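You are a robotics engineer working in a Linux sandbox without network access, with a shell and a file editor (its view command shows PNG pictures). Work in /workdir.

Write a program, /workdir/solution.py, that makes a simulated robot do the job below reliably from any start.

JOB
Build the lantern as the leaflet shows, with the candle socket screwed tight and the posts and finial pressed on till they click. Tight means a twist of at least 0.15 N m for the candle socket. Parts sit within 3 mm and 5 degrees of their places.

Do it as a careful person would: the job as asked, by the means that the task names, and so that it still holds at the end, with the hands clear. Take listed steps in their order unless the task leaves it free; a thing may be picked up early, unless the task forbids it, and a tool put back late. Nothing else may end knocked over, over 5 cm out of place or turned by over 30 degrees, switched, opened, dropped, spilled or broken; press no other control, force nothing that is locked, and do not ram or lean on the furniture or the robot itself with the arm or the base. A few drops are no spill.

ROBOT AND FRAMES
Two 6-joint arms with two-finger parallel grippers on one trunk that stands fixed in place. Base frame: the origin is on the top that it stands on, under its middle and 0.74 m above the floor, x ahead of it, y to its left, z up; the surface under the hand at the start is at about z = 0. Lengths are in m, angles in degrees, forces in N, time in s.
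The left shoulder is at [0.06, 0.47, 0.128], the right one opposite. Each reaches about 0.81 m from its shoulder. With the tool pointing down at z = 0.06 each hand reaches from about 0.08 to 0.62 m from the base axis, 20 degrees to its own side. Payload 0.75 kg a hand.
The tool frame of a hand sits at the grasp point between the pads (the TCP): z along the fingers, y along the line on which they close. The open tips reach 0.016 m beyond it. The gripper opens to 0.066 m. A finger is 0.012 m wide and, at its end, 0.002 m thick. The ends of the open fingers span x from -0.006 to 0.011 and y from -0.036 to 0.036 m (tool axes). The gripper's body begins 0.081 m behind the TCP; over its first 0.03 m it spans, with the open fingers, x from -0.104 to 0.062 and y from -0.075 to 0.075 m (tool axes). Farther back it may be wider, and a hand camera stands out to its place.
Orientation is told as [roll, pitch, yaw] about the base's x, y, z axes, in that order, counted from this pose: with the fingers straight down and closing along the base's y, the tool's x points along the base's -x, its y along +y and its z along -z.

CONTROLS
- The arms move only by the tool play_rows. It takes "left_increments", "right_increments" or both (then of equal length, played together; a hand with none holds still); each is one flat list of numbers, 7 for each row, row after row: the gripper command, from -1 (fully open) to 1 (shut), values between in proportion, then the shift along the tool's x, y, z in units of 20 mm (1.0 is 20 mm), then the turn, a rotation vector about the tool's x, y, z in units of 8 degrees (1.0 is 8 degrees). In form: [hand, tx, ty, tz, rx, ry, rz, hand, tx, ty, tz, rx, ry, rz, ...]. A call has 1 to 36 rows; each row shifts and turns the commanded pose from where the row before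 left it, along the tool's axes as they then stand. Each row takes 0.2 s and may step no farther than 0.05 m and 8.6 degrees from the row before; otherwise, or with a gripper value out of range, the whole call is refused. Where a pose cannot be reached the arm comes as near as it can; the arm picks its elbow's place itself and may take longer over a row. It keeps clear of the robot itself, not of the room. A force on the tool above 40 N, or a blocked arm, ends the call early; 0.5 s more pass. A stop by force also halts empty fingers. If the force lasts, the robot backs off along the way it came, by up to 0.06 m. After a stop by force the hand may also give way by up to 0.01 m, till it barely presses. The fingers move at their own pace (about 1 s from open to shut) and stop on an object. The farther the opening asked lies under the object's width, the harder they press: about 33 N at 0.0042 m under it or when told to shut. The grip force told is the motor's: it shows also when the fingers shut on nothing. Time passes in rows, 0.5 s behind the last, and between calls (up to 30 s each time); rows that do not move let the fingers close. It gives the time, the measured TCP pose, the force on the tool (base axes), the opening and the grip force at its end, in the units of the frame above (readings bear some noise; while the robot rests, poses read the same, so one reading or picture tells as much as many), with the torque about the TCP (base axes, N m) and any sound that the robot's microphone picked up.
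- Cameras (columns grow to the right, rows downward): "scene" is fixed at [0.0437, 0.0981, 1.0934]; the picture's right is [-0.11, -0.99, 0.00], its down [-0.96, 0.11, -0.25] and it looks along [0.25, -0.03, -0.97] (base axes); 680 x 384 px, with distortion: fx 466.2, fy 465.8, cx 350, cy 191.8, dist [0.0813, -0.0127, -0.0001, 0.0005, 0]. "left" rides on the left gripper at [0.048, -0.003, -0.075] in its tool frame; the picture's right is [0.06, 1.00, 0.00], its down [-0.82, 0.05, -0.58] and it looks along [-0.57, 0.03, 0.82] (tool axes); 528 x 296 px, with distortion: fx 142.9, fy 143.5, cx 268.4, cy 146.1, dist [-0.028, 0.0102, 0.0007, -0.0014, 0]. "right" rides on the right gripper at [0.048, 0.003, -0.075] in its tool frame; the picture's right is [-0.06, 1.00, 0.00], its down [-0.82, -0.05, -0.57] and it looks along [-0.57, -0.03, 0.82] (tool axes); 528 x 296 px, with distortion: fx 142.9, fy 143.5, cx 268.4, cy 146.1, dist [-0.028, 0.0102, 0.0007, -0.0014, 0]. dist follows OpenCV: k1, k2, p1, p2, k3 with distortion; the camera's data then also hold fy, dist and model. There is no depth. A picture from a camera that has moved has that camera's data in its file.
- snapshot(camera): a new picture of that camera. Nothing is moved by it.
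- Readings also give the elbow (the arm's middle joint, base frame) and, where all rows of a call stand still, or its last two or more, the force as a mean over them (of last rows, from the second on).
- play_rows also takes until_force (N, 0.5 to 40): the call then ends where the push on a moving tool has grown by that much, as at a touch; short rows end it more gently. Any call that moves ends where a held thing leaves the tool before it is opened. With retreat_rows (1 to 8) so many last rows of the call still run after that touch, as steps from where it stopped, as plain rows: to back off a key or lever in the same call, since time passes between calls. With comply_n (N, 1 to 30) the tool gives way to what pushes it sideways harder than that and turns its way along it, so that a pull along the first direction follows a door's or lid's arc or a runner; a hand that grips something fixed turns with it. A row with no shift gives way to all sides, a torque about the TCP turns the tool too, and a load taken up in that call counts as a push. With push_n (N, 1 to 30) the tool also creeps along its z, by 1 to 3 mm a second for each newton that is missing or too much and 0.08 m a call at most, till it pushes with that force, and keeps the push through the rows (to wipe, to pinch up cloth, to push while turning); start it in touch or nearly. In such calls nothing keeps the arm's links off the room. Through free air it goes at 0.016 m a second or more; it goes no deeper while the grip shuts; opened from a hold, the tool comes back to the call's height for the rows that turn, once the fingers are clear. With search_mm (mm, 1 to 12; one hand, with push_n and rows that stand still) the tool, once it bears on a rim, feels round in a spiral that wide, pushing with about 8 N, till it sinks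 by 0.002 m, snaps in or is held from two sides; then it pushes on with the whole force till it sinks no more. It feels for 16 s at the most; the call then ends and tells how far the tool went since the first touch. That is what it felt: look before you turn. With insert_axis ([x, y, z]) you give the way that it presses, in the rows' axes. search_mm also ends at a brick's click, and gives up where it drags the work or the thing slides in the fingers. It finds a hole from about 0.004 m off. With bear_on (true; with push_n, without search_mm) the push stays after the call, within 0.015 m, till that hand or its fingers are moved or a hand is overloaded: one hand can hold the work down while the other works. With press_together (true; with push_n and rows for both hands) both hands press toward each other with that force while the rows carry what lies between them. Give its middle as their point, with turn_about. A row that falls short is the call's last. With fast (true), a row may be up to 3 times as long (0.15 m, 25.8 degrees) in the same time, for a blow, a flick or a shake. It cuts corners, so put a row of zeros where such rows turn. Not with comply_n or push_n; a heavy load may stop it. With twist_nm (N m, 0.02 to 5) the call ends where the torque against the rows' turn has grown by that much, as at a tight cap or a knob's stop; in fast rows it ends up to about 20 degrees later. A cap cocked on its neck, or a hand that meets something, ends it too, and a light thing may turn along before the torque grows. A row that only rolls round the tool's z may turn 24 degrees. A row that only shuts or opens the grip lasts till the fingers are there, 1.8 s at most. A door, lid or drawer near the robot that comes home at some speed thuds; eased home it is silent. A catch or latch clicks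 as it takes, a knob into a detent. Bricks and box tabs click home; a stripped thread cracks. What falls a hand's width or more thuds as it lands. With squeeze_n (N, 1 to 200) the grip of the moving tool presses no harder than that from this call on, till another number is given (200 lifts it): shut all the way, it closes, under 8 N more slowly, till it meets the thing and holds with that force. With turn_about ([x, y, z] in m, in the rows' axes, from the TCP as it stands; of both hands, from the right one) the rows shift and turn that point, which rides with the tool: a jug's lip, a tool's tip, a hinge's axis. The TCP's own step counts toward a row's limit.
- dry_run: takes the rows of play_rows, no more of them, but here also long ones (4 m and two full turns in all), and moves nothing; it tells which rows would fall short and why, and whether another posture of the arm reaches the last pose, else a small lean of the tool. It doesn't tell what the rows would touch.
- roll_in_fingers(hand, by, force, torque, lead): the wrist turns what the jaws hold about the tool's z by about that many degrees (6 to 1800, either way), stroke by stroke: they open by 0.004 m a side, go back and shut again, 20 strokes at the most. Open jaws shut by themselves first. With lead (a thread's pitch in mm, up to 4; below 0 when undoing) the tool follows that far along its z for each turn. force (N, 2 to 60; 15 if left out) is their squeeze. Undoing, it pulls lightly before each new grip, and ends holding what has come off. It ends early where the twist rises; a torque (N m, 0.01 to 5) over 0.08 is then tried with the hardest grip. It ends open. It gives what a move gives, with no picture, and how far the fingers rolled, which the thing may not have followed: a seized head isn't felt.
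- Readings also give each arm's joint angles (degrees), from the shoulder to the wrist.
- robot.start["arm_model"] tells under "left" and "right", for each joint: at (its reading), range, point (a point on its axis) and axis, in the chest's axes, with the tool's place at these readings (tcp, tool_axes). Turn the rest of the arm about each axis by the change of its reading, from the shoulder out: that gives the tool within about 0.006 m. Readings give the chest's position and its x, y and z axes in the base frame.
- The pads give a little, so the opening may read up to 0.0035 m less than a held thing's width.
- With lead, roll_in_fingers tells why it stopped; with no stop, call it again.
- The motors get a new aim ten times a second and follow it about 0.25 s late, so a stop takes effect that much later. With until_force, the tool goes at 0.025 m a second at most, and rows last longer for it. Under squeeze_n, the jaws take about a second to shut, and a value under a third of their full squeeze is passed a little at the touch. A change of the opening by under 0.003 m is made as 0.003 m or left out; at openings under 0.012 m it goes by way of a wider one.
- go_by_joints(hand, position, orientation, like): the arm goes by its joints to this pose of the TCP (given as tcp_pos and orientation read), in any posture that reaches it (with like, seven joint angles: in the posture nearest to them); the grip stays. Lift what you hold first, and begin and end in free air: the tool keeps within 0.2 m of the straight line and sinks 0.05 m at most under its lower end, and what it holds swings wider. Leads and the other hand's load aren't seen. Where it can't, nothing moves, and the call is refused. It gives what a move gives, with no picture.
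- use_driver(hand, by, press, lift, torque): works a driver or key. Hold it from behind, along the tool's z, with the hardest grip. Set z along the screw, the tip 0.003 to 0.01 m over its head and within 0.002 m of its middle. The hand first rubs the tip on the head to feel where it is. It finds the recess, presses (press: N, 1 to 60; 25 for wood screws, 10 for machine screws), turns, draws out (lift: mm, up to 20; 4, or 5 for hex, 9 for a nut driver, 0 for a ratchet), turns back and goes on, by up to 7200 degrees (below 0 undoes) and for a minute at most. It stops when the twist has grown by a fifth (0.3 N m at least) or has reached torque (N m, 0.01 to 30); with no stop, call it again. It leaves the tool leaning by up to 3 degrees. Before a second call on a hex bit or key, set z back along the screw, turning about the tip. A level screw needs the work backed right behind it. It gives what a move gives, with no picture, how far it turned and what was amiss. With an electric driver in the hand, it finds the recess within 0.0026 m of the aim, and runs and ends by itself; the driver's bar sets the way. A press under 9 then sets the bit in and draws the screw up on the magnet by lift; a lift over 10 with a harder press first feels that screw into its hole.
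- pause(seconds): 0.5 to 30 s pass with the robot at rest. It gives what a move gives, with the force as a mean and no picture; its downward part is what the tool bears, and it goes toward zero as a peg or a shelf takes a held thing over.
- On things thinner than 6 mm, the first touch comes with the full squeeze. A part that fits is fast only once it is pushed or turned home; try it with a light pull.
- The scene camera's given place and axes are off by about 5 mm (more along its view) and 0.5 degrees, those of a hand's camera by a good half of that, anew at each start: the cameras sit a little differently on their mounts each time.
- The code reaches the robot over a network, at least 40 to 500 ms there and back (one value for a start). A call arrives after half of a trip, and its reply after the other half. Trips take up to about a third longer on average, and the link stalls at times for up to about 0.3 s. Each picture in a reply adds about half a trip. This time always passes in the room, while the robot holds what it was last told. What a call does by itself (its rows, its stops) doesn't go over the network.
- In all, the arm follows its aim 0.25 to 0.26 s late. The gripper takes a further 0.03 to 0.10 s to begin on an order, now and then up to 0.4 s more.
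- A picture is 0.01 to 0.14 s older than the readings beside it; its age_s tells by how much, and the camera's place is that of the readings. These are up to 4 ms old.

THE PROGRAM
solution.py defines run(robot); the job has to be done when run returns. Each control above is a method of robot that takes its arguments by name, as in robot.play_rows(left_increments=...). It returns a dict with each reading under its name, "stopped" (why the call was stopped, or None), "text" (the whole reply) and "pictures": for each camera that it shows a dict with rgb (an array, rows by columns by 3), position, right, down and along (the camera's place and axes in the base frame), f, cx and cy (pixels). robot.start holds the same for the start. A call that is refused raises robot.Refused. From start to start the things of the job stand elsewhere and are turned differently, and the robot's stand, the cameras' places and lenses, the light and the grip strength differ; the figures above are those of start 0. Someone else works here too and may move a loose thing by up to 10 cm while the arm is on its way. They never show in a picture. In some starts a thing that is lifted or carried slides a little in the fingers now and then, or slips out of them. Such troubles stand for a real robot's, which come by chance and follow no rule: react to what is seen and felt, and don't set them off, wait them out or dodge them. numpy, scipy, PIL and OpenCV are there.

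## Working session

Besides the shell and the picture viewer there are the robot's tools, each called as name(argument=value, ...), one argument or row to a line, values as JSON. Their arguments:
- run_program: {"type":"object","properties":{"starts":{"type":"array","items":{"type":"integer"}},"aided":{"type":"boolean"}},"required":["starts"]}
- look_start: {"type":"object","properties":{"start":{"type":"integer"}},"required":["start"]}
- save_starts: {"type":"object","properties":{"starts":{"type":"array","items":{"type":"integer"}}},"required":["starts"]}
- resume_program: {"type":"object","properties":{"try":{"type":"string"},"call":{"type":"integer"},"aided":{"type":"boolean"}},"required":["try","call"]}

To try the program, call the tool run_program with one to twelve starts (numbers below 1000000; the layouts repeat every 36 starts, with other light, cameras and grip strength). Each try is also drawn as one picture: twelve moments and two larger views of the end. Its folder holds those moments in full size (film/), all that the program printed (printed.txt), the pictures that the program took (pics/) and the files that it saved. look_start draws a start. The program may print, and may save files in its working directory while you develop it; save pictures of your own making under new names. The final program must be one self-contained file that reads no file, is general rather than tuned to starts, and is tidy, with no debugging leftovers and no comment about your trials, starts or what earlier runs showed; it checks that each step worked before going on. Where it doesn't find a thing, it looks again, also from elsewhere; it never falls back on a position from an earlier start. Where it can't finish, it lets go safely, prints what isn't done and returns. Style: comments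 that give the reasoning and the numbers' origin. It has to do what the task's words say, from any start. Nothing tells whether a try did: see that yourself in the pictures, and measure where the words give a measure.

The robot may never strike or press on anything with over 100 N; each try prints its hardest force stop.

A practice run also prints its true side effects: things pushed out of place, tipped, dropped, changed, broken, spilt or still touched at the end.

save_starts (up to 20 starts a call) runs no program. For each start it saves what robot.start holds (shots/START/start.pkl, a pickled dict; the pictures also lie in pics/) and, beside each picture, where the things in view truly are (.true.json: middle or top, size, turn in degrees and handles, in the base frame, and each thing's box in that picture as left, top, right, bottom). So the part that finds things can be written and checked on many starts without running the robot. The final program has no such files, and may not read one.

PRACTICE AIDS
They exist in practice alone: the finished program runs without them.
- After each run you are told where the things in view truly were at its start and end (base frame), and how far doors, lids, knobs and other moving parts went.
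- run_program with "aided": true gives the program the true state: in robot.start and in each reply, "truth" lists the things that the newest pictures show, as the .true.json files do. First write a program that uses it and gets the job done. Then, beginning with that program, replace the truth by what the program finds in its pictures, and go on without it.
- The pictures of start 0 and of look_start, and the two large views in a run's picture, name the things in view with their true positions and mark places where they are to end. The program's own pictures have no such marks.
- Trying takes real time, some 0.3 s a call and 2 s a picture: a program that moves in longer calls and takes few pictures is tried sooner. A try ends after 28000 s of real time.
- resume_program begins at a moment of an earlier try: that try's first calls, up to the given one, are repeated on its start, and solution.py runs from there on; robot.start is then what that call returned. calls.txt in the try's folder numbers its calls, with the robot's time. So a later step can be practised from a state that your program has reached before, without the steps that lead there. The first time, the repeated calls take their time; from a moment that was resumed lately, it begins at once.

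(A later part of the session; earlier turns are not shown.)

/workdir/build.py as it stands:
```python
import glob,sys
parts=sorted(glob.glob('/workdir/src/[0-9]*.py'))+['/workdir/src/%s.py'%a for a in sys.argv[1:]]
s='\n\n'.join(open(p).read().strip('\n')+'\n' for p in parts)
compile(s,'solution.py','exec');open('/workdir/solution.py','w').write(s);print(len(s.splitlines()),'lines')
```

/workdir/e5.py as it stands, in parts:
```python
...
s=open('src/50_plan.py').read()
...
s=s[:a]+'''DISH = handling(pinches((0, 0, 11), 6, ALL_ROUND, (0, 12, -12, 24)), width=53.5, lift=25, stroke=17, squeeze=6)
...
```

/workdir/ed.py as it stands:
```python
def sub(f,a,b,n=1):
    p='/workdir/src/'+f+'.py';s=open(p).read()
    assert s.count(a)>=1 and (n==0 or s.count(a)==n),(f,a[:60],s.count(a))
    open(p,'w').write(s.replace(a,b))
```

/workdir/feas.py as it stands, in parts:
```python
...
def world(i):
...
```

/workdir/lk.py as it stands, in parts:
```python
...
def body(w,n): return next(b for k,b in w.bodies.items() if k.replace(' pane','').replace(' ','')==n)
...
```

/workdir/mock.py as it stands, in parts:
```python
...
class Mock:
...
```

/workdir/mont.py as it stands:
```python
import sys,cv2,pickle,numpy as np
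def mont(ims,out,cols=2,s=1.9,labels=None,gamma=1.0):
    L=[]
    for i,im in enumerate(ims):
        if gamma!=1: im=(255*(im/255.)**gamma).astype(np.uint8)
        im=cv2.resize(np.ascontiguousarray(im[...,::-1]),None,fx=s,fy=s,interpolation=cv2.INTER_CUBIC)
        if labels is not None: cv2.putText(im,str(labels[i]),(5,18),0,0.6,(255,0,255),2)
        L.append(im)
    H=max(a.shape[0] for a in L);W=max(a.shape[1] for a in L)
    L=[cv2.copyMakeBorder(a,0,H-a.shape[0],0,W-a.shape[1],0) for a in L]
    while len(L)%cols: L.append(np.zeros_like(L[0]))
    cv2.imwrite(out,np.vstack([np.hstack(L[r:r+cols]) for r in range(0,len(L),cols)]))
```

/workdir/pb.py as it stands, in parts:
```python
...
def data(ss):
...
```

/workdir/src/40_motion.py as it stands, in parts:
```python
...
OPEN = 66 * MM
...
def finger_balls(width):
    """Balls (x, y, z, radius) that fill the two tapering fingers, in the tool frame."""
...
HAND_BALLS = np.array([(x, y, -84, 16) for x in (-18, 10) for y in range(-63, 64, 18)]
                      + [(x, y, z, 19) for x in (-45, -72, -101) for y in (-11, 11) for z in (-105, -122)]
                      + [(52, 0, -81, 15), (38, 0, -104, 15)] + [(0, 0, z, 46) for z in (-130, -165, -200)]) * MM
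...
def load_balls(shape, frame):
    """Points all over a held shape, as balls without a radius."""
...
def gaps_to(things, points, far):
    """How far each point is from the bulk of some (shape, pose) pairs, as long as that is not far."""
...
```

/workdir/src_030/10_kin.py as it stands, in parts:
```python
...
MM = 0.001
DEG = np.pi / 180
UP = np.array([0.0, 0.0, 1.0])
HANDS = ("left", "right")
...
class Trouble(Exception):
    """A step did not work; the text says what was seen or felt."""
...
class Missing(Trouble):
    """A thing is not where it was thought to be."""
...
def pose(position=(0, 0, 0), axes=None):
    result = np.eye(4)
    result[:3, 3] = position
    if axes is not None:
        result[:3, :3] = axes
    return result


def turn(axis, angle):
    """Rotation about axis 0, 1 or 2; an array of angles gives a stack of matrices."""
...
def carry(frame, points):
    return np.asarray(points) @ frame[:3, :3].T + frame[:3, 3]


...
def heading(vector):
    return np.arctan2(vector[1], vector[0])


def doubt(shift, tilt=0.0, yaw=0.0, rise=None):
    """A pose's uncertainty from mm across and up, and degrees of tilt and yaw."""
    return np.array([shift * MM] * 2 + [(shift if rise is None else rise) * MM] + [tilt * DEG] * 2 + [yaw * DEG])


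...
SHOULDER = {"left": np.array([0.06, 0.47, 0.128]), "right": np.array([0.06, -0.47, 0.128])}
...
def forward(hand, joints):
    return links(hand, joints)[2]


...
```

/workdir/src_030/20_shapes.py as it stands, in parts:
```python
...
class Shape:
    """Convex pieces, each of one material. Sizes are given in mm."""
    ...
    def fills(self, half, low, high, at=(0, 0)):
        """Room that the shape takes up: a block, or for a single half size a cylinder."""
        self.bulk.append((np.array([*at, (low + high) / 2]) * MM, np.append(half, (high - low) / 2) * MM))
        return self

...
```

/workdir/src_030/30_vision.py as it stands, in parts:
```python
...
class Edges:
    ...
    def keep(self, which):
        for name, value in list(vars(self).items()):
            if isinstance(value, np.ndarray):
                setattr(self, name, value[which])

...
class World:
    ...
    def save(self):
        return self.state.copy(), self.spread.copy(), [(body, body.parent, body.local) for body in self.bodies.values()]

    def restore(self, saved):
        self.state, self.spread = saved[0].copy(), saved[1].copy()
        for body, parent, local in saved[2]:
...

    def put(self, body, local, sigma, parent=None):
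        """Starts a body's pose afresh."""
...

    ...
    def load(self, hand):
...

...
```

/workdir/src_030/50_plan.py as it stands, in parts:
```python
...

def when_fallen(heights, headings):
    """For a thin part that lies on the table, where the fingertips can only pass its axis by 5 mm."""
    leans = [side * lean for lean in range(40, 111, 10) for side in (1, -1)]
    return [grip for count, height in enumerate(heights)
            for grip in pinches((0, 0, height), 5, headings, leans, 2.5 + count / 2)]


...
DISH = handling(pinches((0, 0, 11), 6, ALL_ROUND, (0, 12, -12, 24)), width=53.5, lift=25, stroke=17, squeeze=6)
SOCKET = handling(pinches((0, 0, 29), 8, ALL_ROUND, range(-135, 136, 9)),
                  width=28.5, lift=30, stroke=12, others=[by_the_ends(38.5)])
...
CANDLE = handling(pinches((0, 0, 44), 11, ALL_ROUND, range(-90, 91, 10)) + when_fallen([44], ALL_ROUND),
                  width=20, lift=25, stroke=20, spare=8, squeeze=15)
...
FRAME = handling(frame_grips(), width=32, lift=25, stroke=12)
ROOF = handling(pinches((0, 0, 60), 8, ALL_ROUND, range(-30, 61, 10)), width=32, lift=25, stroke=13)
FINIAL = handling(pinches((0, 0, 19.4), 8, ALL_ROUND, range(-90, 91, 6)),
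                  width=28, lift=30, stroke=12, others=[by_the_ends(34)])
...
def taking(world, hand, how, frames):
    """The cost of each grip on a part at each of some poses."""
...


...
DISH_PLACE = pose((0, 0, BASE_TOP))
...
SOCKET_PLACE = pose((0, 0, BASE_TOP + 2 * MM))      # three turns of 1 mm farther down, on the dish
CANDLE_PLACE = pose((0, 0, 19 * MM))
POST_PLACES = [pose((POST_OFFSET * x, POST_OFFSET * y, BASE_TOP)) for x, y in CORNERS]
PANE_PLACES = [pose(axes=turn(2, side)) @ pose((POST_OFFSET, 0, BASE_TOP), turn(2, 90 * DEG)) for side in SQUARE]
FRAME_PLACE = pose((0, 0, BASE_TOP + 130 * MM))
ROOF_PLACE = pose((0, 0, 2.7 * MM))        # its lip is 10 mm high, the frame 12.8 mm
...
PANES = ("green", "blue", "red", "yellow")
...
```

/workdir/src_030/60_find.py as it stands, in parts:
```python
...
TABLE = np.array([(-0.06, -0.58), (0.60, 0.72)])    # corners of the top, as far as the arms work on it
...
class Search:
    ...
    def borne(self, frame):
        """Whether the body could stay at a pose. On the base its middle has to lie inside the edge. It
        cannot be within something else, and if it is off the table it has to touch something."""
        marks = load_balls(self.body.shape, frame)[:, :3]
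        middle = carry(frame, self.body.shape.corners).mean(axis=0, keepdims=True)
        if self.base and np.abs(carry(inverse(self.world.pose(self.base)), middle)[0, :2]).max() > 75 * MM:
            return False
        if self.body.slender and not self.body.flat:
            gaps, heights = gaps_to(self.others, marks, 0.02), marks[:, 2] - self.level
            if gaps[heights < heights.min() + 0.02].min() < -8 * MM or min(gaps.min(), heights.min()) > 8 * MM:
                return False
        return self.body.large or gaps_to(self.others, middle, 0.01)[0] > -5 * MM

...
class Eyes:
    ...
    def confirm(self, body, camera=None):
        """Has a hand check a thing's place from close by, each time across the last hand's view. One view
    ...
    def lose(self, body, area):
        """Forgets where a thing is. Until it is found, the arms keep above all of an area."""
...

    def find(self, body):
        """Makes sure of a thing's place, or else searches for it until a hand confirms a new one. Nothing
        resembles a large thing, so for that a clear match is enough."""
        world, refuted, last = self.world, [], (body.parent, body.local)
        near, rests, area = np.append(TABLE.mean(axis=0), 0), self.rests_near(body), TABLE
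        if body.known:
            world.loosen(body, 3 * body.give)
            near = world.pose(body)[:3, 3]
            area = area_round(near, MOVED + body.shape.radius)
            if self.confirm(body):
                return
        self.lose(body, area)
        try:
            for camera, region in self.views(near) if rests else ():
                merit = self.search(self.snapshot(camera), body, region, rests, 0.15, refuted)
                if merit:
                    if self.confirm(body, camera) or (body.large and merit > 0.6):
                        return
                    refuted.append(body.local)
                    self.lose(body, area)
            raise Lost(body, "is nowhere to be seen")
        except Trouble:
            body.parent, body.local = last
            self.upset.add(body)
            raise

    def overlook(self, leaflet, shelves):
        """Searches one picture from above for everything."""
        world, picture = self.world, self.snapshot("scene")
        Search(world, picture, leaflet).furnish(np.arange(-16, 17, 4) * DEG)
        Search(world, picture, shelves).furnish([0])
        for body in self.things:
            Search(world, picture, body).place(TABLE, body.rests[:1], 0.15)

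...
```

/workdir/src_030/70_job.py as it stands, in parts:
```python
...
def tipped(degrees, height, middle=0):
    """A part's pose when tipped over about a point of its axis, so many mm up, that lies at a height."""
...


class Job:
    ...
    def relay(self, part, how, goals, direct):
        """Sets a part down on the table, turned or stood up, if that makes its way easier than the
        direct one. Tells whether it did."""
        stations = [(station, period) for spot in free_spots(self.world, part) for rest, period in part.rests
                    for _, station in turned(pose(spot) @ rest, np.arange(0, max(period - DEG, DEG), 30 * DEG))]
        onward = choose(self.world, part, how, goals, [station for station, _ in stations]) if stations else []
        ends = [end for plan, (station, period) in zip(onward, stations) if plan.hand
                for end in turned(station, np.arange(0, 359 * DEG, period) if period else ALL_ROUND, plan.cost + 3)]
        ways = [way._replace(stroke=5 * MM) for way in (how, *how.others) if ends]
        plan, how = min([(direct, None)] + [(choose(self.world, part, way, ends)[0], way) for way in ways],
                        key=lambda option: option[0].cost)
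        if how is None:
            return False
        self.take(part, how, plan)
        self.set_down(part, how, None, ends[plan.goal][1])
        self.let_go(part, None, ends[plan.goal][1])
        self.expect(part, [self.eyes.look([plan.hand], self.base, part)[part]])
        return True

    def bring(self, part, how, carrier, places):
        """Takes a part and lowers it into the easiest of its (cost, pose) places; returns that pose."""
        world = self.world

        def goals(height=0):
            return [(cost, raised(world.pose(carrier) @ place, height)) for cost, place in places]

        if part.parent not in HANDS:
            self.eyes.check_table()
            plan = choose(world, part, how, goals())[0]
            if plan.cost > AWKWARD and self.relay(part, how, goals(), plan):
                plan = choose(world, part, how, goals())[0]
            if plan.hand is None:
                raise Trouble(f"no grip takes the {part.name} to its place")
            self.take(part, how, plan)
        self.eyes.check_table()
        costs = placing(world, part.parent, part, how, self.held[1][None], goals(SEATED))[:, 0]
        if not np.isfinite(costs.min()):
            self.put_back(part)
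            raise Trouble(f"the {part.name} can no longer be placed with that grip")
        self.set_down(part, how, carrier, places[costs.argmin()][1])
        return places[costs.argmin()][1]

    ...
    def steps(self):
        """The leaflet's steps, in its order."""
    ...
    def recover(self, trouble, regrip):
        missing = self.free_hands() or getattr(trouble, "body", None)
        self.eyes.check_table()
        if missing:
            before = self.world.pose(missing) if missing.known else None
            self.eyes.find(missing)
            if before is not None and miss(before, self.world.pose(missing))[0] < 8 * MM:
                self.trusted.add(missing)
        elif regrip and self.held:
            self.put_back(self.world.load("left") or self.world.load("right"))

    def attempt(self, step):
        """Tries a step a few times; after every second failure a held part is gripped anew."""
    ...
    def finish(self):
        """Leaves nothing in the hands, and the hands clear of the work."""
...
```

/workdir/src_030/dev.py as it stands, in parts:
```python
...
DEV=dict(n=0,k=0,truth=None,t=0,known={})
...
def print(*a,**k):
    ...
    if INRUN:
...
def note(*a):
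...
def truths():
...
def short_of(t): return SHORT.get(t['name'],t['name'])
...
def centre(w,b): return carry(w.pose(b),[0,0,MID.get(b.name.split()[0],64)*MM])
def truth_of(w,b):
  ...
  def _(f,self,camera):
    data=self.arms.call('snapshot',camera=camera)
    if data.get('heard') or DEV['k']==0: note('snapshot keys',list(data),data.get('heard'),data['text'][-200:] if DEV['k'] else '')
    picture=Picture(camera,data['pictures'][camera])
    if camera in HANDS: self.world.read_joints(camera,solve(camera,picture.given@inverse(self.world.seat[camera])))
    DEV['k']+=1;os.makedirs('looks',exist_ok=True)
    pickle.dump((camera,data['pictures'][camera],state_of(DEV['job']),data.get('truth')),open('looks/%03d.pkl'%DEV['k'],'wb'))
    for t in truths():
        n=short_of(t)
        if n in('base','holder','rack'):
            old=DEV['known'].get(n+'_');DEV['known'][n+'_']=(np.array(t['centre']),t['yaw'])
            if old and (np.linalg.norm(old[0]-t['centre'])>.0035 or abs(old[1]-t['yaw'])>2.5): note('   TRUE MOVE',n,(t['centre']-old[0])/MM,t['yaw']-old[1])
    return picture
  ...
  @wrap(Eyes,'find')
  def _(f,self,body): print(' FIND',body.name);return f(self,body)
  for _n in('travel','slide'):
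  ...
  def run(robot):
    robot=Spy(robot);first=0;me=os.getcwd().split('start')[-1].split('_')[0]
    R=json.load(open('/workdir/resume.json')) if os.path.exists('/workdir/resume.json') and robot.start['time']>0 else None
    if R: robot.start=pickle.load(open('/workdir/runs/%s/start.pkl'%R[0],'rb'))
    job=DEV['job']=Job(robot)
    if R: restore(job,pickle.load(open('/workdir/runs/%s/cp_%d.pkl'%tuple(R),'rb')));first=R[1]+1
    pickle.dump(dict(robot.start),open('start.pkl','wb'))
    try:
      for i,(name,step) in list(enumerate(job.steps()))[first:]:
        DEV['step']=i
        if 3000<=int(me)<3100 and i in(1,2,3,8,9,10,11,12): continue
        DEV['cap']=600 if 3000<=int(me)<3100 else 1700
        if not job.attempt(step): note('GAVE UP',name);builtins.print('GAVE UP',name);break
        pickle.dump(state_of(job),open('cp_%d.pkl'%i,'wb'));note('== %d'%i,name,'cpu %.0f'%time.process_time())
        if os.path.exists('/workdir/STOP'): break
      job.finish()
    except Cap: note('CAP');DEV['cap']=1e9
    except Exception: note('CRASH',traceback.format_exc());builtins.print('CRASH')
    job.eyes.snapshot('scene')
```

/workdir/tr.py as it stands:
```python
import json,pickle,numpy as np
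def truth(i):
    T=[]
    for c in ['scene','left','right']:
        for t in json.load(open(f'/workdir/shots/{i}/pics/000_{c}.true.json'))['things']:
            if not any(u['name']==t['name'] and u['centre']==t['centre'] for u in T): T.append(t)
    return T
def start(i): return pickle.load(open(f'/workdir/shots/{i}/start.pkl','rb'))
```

```bash
cd /workdir && export OMP_NUM_THREADS=1 OPENBLAS_NUM_THREADS=1 && cat > pb4.py <<'E'
from pb import *
D=data((0,1,2,3));FB=finger_balls(OPEN)
near=lambda h,q:np.linalg.norm((forward(h,q)[:3,3]-SHOULDER[h])[:2])<.3
def pts(h,q,B): return (carry(forward(h,q),B[:,:3])-SHOULDER[h]*(1,1,0))
for name,B in(('fingers',FB),('hand',HAND_BALLS)):
    P=np.vstack([np.c_[pts(h,q,B),B[:,3]] for h,a,b,Q in D for q in Q[-3:] if near(h,q)])/MM
    print(name)
    r=np.hypot(P[:,0],P[:,1]);ang=np.abs(np.arctan2(P[:,1],P[:,0]))/DEG
    for z in range(5,170,12):
        d=np.abs(P[:,2]-z);m=d<P[:,3]+3;e=r-np.sqrt(np.maximum(P[:,3]**2-d**2,0))
        print('  z',z,[np.sort(e[m&(ang>=a)&(ang<a+22.5)])[:1].round().tolist() for a in np.arange(0,112,22.5)])
E
python3 pb4.py
```

```text
fingers
  z 5 [[102.0], [114.0], [80.0], [91.0], [79.0]]
  z 17 [[89.0], [113.0], [102.0], [92.0], [95.0]]
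  z 29 [[110.0], [114.0], [106.0], [92.0], [109.0]]
  z 41 [[111.0], [116.0], [107.0], [100.0], [111.0]]
  z 53 [[106.0], [115.0], [107.0], [106.0], [111.0]]
  z 65 [[105.0], [115.0], [109.0], [105.0], [112.0]]
  z 77 [[105.0], [113.0], [103.0], [100.0], [110.0]]
  z 89 [[64.0], [78.0], [72.0], [77.0], [78.0]]
  z 101 [[60.0], [63.0], [62.0], [61.0], [67.0]]
  z 113 [[57.0], [59.0], [57.0], [59.0], [64.0]]
  z 125 [[52.0], [38.0], [34.0], [41.0], [40.0]]
  z 137 [[41.0], [34.0], [29.0], [34.0], [27.0]]
  z 149 [[32.0], [26.0], [27.0], [27.0], [26.0]]
  z 161 [[27.0], [15.0], [18.0], [17.0], [17.0]]
hand
  z 5 [[108.0], [90.0], [96.0], [120.0], [114.0]]
  z 17 [[106.0], [81.0], [97.0], [96.0], [118.0]]
  z 29 [[105.0], [84.0], [102.0], [95.0], [120.0]]
  z 41 [[105.0], [108.0], [108.0], [97.0], [118.0]]
  z 53 [[104.0], [109.0], [101.0], [102.0], [118.0]]
  z 65 [[107.0], [108.0], [98.0], [96.0], [117.0]]
  z 77 [[85.0], [107.0], [87.0], [92.0], [117.0]]
  z 89 [[62.0], [71.0], [76.0], [92.0], [82.0]]
  z 101 [[52.0], [50.0], [61.0], [82.0], [66.0]]
  z 113 [[47.0], [43.0], [52.0], [40.0], [67.0]]
  z 125 [[34.0], [40.0], [41.0], [31.0], [63.0]]
  z 137 [[27.0], [16.0], [28.0], [18.0], [45.0]]
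  z 149 [[4.0], [11.0], [22.0], [9.0], [26.0]]
  z 161 [[-3.0], [4.0], [-2.0], [7.0], [18.0]]
```

```bash
cd /workdir && export OMP_NUM_THREADS=1 OPENBLAS_NUM_THREADS=1 && cat > mc.py <<'E'
# share of randomly displaced parts for which no grip exists
from dev_env import *
import feas,collections
rng=np.random.default_rng(1)
HOW=dict(dish=DISH,socket=SOCKET,candle=CANDLE,frame=FRAME,roof=ROOF,finial=FINIAL)
ORDER=['dish','socket','candle','post0','post1','post2','post3','green','blue','red','yellow','frame','roof','finial']
foot=Shape()
for y in(470,-470): foot.fills(105,0,15,at=(60,y)).fills((60,45),0,50,at=(-60,y))
foot.fills(58,0,90)
def cases(i,n):
    W=feas.world(i);B=W.bodies
    if 'base' not in B: return
    base=W.pose(B['base']);home={k:b.local.copy() for k,b in B.items()}
    goal=dict(dish=DISH_PLACE,socket=SOCKET_PLACE,candle=SOCKET_PLACE@CANDLE_PLACE,frame=FRAME_PLACE,roof=FRAME_PLACE@ROOF_PLACE,**{'post%d'%k:POST_PLACES[k] for k in range(4)},**{c:PANE_PLACES[k] for k,c in enumerate(PANES)})
    for k in ORDER:
        if k not in B: continue
        b=B[k]
        if k in HOW:
            got=0
            for _ in range(200):
                a=rng.uniform(0,6.28);P=pose(home[k][:3,3]+rng.uniform(.05,.1)*np.array([np.cos(a),np.sin(a),0]),turn(2,rng.uniform(-30,30)*DEG)@home[k][:3,:3])
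                m=load_balls(b.shape,P)[:,:3];m[:,2]=np.maximum(m[:,2],.012)
                others=[(o.shape,W.pose(o)) for o in B.values() if o is not b]+[(foot,np.eye(4))]
                if gaps_to(others,m,.05).min()<10*MM or m[:,0].min()<-.04 or m[:,1].max()>.72 or m[:,1].min()<-.58: continue
                b.local=P;yield W,k,b,P;got+=1
                if got>=n: break
        if k in goal: b.local=base@goal[k]
if __name__=='__main__':
    tot=collections.Counter();bad=collections.Counter();keep=[]
    for i in map(int,sys.argv[1:]):
        for W,k,b,P in cases(i,4):
            how=HOW[k];tot[k]+=1
            if not any(np.isfinite(taking(W,h,w,[P]).min()) for w in(how,*how.others) for h in HANDS):
                bad[k]+=1;c=load_balls(b.shape,P)[:,:3]
                near=min(((gaps_to([(o.shape,W.pose(o))],c+.005*UP,.2).min(),n) for n,o in W.bodies.items() if o is not b))
                print(i,k,c.mean(0)[:2].round(3),'foot %.0f'%(min(np.hypot(*(c.mean(0)-SHOULDER[h])[:2]) for h in HANDS)/MM),near[1],'%.0f'%(near[0]/MM),flush=True)
                keep.append((i,k,{n:o.local.copy() for n,o in W.bodies.items()}))
    print(tot,bad);pickle.dump(keep,open('v/mc_%s.pkl'%sys.argv[1],'wb'))
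E
(python3 mc.py $(seq 0 17) > v/mc0.txt 2>&1 &) ; time python3 mc.py $(seq 18 35) > v/mc1.txt 2>&1; sleep 15; cat v/mc0.txt v/mc1.txt
```

```text
2 finial [0.506 0.377] foot 456 shelves 17
Counter({'dish': 72, 'socket': 72, 'candle': 72, 'frame': 72, 'roof': 72, 'finial': 72}) Counter({'finial': 1})
Counter({'dish': 72, 'socket': 72, 'candle': 72, 'frame': 72, 'roof': 72, 'finial': 72}) Counter()
real	0m25.217s
user	0m24.777s
sys	0m0.167s
```

```bash
cd /workdir && export OMP_NUM_THREADS=1 OPENBLAS_NUM_THREADS=1 && python3 - <<'E'
from ed import sub
sub('60_find','''        middle = carry(frame, self.body.shape.corners).mean(axis=0, keepdims=True)
''','''        middle = carry(frame, self.body.shape.corners).mean(axis=0, keepdims=True)
        middle[0, 2] = max(middle[0, 2], 10 * MM)       # high enough to lie deep within what stands there
''')
sub('60_find','''    def find(self, body):
        """Makes sure of a thing's place, or else searches for it until a hand confirms a new one. Nothing
        resembles a large thing, so for that a clear match is enough."""
        world, refuted, last = self.world, [], (body.parent, body.local)
''','''    def find(self, body, elsewhere=False):
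        """Makes sure of a thing's place, or else searches for it until a hand confirms a new one. Nothing
        resembles a large thing, so for that a clear match is enough."""
        world, refuted, last = self.world, [body.local] * elsewhere, (body.parent, body.local)
''')
sub('60_find','''            if self.confirm(body):
                return
        self.lose(body, area)
''','''            if not elsewhere and self.confirm(body):
                return
        self.lose(body, area)
''')
sub('60_find','''    def overlook(self, leaflet, shelves):''','''    def doubtful(self, body):
        """Whether a small thing has matched no better than a shadow or a corner of something else can."""
        return body.parent is None and not body.large and self.confirmed.get(body, 1) < 0.45

    def find_better(self, body):
        """Searches for a doubtful thing elsewhere; if it is nowhere else, that settles the doubt."""
        try:
            self.find(body, elsewhere=True)
        except Lost:
            self.confirmed[body] = 1

    def overlook(self, leaflet, shelves):''')
sub('70_job','''        if missing:
            before =''','''        if missing in self.trusted and self.eyes.doubtful(missing):
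            self.trusted.remove(missing)
            self.eyes.find_better(missing)
        elif missing:
            before =''')
sub('70_job','''                raise Trouble(f"no grip takes the {part.name} to its place")''','''                raise Missing(part, "seems to lie where no grip takes it to its place")''')
sub('70_job','''        ways = [way._replace(stroke=5 * MM) for way in (how, *how.others) if ends]
''','''        ways = [way._replace(stroke=5 * MM) for way in (how, *how.others) if ends]
        ways += [snug(way) for way in ways if direct.hand is None]
''')
sub('50_plan','''def when_fallen(heights, headings):''','''def snug(how):
    """A last resort in a tight spot: the fingers open with only half the room to spare."""
    return how._replace(opening=(how.opening + how.width) / 2, grips=[(cost + 4, grip) for cost, grip in how.grips])


def when_fallen(heights, headings):''')
E
grep -n "confirmed" src/[0-9]*.py | cut -c1-160; sed -i "s/def _(f,self,body): print(' FIND',body.name);return f(self,body)/def _(f,self,body,**k): print(' FIND',body.name,k);return f(self,body,**k)/" src/dev.py; for s in 362 370 365; do echo $s; grep -c . runs/030_start$s/calls.txt; done
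```

```text
src/60_find.py:148:        self.confirmed = {}         # what a hand has seen from close by, with the merit of its best view
src/60_find.py:183:                self.confirmed.setdefault(body, 0)
src/60_find.py:198:        merit = max(rate(), self.confirmed.get(body, 0)) if seen(share) else 0
src/60_find.py:204:            self.confirmed[body] = merit
src/60_find.py:233:        self.confirmed[candle] = 1      # no search by edges may overrule this
src/60_find.py:259:        self.confirmed.pop(body, None)
src/60_find.py:271:            if agreed == 2 if twice else body in self.confirmed:
src/60_find.py:340:        return body.parent is None and not body.large and self.confirmed.get(body, 1) < 0.45
src/60_find.py:347:            self.confirmed[body] = 1
src/60_find.py:361:        self.confirmed.clear()
src/60_find.py:375:            if body not in self.confirmed:
362
483
370
474
365
489
```

View /workdir/runs/030_start362/film.png

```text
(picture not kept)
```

```bash
cd /workdir && export OMP_NUM_THREADS=1 OPENBLAS_NUM_THREADS=1 && cat > t36.py <<'E'
import mock
from mock import *
i=5;R=Mock(i);R.W=feas.world(i);mock.OUT=OUT=[]
job=Job(R);S=job.steps();job.attempt(S[0][1]);w=job.world
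for b,c,p in((job.dish,job.base,DISH_PLACE),(job.socket,job.base,SOCKET_PLACE),(job.candle,job.socket,CANDLE_PLACE),(job.frame,job.base,FRAME_PLACE),(job.roof,job.frame,ROOF_PLACE),*[(q,job.base,P) for q,P in zip(job.posts,POST_PLACES)],*[(q,job.base,P) for q,P in zip(job.panes.values(),PANE_PLACES)]): w.put(b,p,doubt(1,1,1),c)
rng=np.random.default_rng(0);saved=w.save()
for n in range(int(sys.argv[1])):
    w.restore(saved);job.finial.fast=False;job.pressed=None;OUT.clear();t=time.time()
    if n==0: at,yaw=(0.118,0.35,0),158*DEG
    else: at,yaw=SHOULDER['left']*(1,1,0)+turn(2,rng.uniform(-90,60)*DEG)@(rng.uniform(.128,.14),0,0),rng.uniform(0,6.28)
    w.put(job.finial,pose(at,turn(2,yaw))@tipped(82,13,17),doubt(1,0,1,0))
    try: S[-1][1]();r='ok'
    except Trouble as e: r=str(e)
    print(n,np.round(at,3),'r%.0f'%(np.hypot(*(at-SHOULDER['left'])[:2])/MM),round(yaw/DEG),r,OUT,'%.0fs'%(time.time()-t),flush=True)
    job.finish()
E
(python3 rq.py 030_367 > v/rq.txt 2>&1 &); python3 t36.py 14; sleep 5; cat v/rq.txt | head -40
```

```text
0 [0.118 0.35  0.   ] r133 158 ok ['fin:l41(18)41R', 'fin:r-28(2)54'] 5s
1 [0.191 0.483 0.   ] r131 15 ok ['fin:l-34(1)48'] 0s
2 [0.066 0.332 0.   ] r138 328 ok ['fin:l-40(2)42'] 0s
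3 [0.197 0.472 0.   ] r137 196 ok ['fin:l-8(7)-90'] 4s
4 [0.148 0.576 0.   ] r138 1 ok ['fin:l-34(1)48'] 0s
5 [0.16 0.55 0.  ] r128 263 the finial seems to lie where no grip takes it to its place [] 4s
6 [0.121 0.346 0.   ] r138 195 ok ['fin:l-13(9)-13R', 'fin:l-34(1)48'] 4s
7 [0.154 0.376 0.   ] r133 10 ok ['fin:l-31(11)-31R', 'fin:l-34(1)48'] 5s
8 [0.103 0.341 0.   ] r136 233 ok ['fin:l-40(3)42'] 0s
9 [0.192 0.475 0.   ] r133 359 ok ['fin:l-28(1)54'] 0s
10 [0.134 0.584 0.   ] r136 234 ok ['fin:l-8(5)-90'] 0s
11 [0.189 0.5   0.   ] r133 49 ok ['fin:l-28(2)54'] 0s
12 [0.188 0.512 0.   ] r134 112 ok ['fin:l-13(9)-13R', 'fin:l-34(1)48'] 5s
13 [0.193 0.429 0.   ] r139 336 ok ['fin:l-28(1)54'] 0s
```

```bash
cd /workdir && sleep 45; cat v/rq.txt | head -40; cat > ck.py <<'E'
# end check of unaided runs from the program's own pictures: python3 ck.py RUN
import sys,glob,json,re,os,numpy as np,cv2
from PIL import Image
from mont import mont
ims=[];lab=[]
def proj(d,p):
    v=np.array(p)-d['position'];x,y,z=(v@np.array(d[k]) for k in('right','down','along'));return np.array([d['cx']+d['f']*x/z,d['cy']+d['f']*y/z]),z
def crop(f,p,half,size=240):
    d=json.load(open(f));c,z=proj(d,p);im=np.array(Image.open(f[:-4]+'png').convert('RGB'));s=size/2/(half*d['f']/z)
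    im=cv2.warpAffine(im,np.array([[s,0,size/2-s*c[0]],[0,s,size/2-s*c[1]]]),(size,size),flags=cv2.INTER_CUBIC)
    return (255*(im/255.)**.75).astype(np.uint8)[::-1,::-1] if 'scene' not in f else (255*(im/255.)**.75).astype(np.uint8)
for a in sys.argv[2:]:
    s,x,y=a.split(',');d='runs/%s_start%s'%(sys.argv[1],s);F=sorted(glob.glob(d+'/pics/*.json'),key=lambda f:int(os.path.basename(f).split('_')[0]))
    sc=[f for f in F if 'scene' in f]
    ims.append(crop(sc[-5],(float(x),float(y),.1),.11));lab.append(s)
mont(ims,'v/a.png',cols=6,s=1,labels=lab)
E
python3 ck.py 030 360,.363,.076 361,.272,.105 362,.182,.167 363,.235,.18 364,.222,.016 365,.344,.064 366,.336,.154 368,.206,.093 369,.244,.06 370,.151,.231 371,.178,.058
```

```text
 pic 004_scene.json 
  search base 1.33 [0.119 0.174 0.   ]
  search rack 0.86 [ 0.182 -0.098 -0.   ]
  search holder 0.96 [ 0.3    0.367 -0.   ]
  search frame 1.65 [ 0.389 -0.241  0.   ]
  search roof 1.22 [ 0.141 -0.288 -0.   ]
  search finial 0.5 [0.406 0.395 0.011]
  search socket 0.18 [0.388 0.274 0.014]
  search dish 0.19 [ 0.389  0.285 -0.   ]
  search candle 0.91 [ 0.106  0.33  -0.   ]
 pic 009_left.json 4 mm off
 pic 012_left.json 4 mm off
 pic 014_left.json 3 mm off
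 pic 019_right.json 15 mm off
 pic 021_right.json 13 mm off
 pic 026_left.json 131 mm off
 pic 030_right.json 8 mm off
 pic 033_right.json 4 mm off
 pic 039_left.json 2 mm off
  search finial 0 
 pic 042_left.json 60 mm off
  search socket 0 
 pic 045_left.json 470 mm off
diverged ('scene', 'runs/030_start367/pics/047_left.json')
base [ 0.122  0.18  -0.   ] 29 1.0
dish [ 0.375  0.292 -0.   ] 11 1.0
candle [0.1   0.332 0.   ] 0 1.0
frame [ 0.392 -0.235  0.   ] 93 1.0
roof [ 0.146 -0.284  0.   ] 50 1.0
finial [0.399 0.401 0.011] 69 0.14
holder [ 0.293  0.372 -0.   ] 91 1.0
rack [ 0.178 -0.094 -0.   ] -90 1.0
shelves [ 0.494  0.122 -0.   ] 0 1.0
leaflet [ 0.433  0.114 -0.   ] -3 0.87
{'left': array([-0.6,  0.4,  0.2,  1.3,  2.4, -0.8]), 'right': array([ 0.2,  0.1,  0.1,  1.6, -3.4, -2.9])}
left take [inf inf inf inf inf]
left place [0.0472 0.0472 0.0473]
right take [inf inf inf inf inf]
right place [4.0836 4.0843 4.0855]
```

```bash
cd /workdir && export OMP_NUM_THREADS=1 OPENBLAS_NUM_THREADS=1 && python3 - <<'E'
from ed import sub
sub('60_find','''        for body in self.things:
            if body not in self.confirmed:
                self.find(body)
''','''        # All false matches go first, as one of them may cover a thing that is still to be found.
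        for body in self.things:
            if body.known and body not in self.confirmed and not self.confirm(body):
                self.lose(body, TABLE)
        for body in self.things:
            if not body.known:
                self.find(body)
''')
E
python3 build.py dev
```

```text
2699 lines
```

View /workdir/v/a.png

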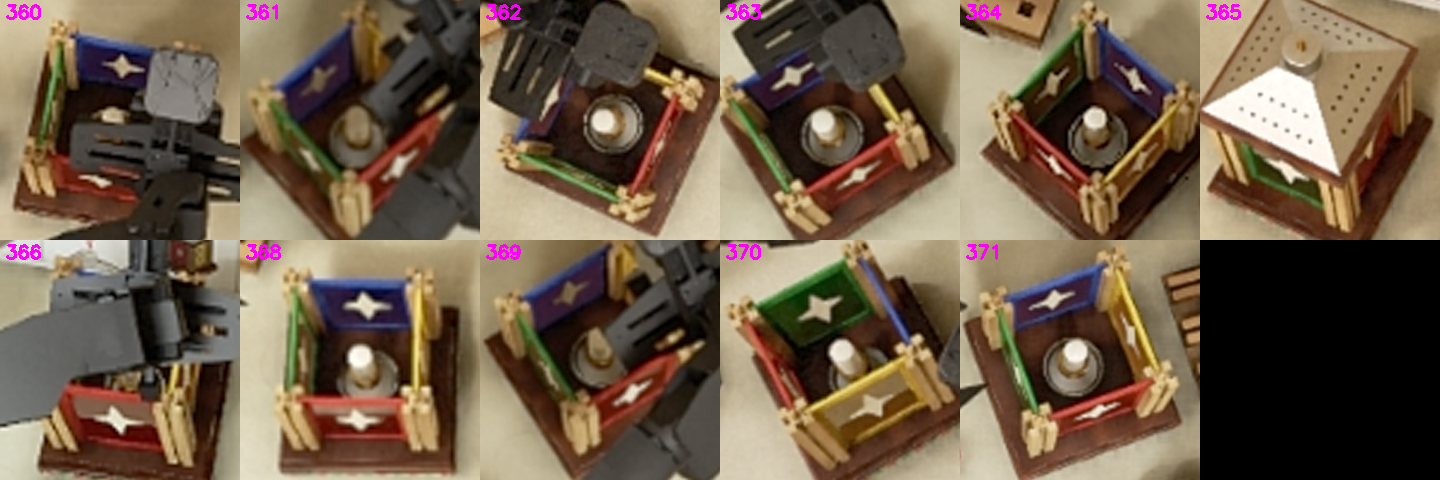

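```bash
cd /workdir && python3 - <<'E'
p='src/dev.py';s=open(p).read()
s=s.replace("""        if os.path.exists('/workdir/STOP'): break
""","""        if i==0:
            DEV['truth']=list(DEV['all'].values());w=job.world;out=[]
            for b in job.eyes.things:
                t=truth_of(w,b)
                if t is None: out.append(b.name+':?');continue
                e=np.linalg.norm((centre(w,b)-t['centre'])[:2])/MM;a=0
                if b.name in('socket','finial'): a=abs((heading(w.pose(b)[:3,2])/DEG-t['yaw'])%360-180)
                if b.name=='rack': a=abs((heading(w.pose(b)[:3,0])/DEG-t['yaw']+180)%360-180)
                if b.name=='candle': a=np.arccos(w.pose(b)[2,2])/DEG
                if e>7 or a>15 or 0<job.eyes.confirmed.get(b,0)<.3: out.append('%s:%.0fmm %.0fd m%.2f'%(b.name,e,a,job.eyes.confirmed.get(b,0)))
            note('SURVEY',*out)
        if os.path.exists('/workdir/STOP') or 4000<=int(me)<5000: break
""")
s=s.replace("""    for t in truths():
        n=short_of(t)
""","""    for t in truths():
        n=short_of(t);DEV.setdefault('all',{})[n]=t
""")
open(p,'w').write(s)
E
python3 build.py dev; cat nt.sh
```

```text
2710 lines
#!/bin/bash
# nt.sh RUN : compact notes
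for d in runs/$1_*; do echo "--- $d"; grep -v "k1   search\|snapshot keys" $d/notes.txt | sed -E 's/^t([0-9]+) #([0-9]+) k([0-9]+) +/\1 #\2 k\3 /; s/ cpu [0-9]+//; s/== ([0-9]+) .*/=\1/' | awk '/ =[0-9]+$/{printf "%s(t%s) ",$4,$1; e=1; next} {if(e)print ""; e=0; print substr($0,1,170)} END{print ""}'; done
```

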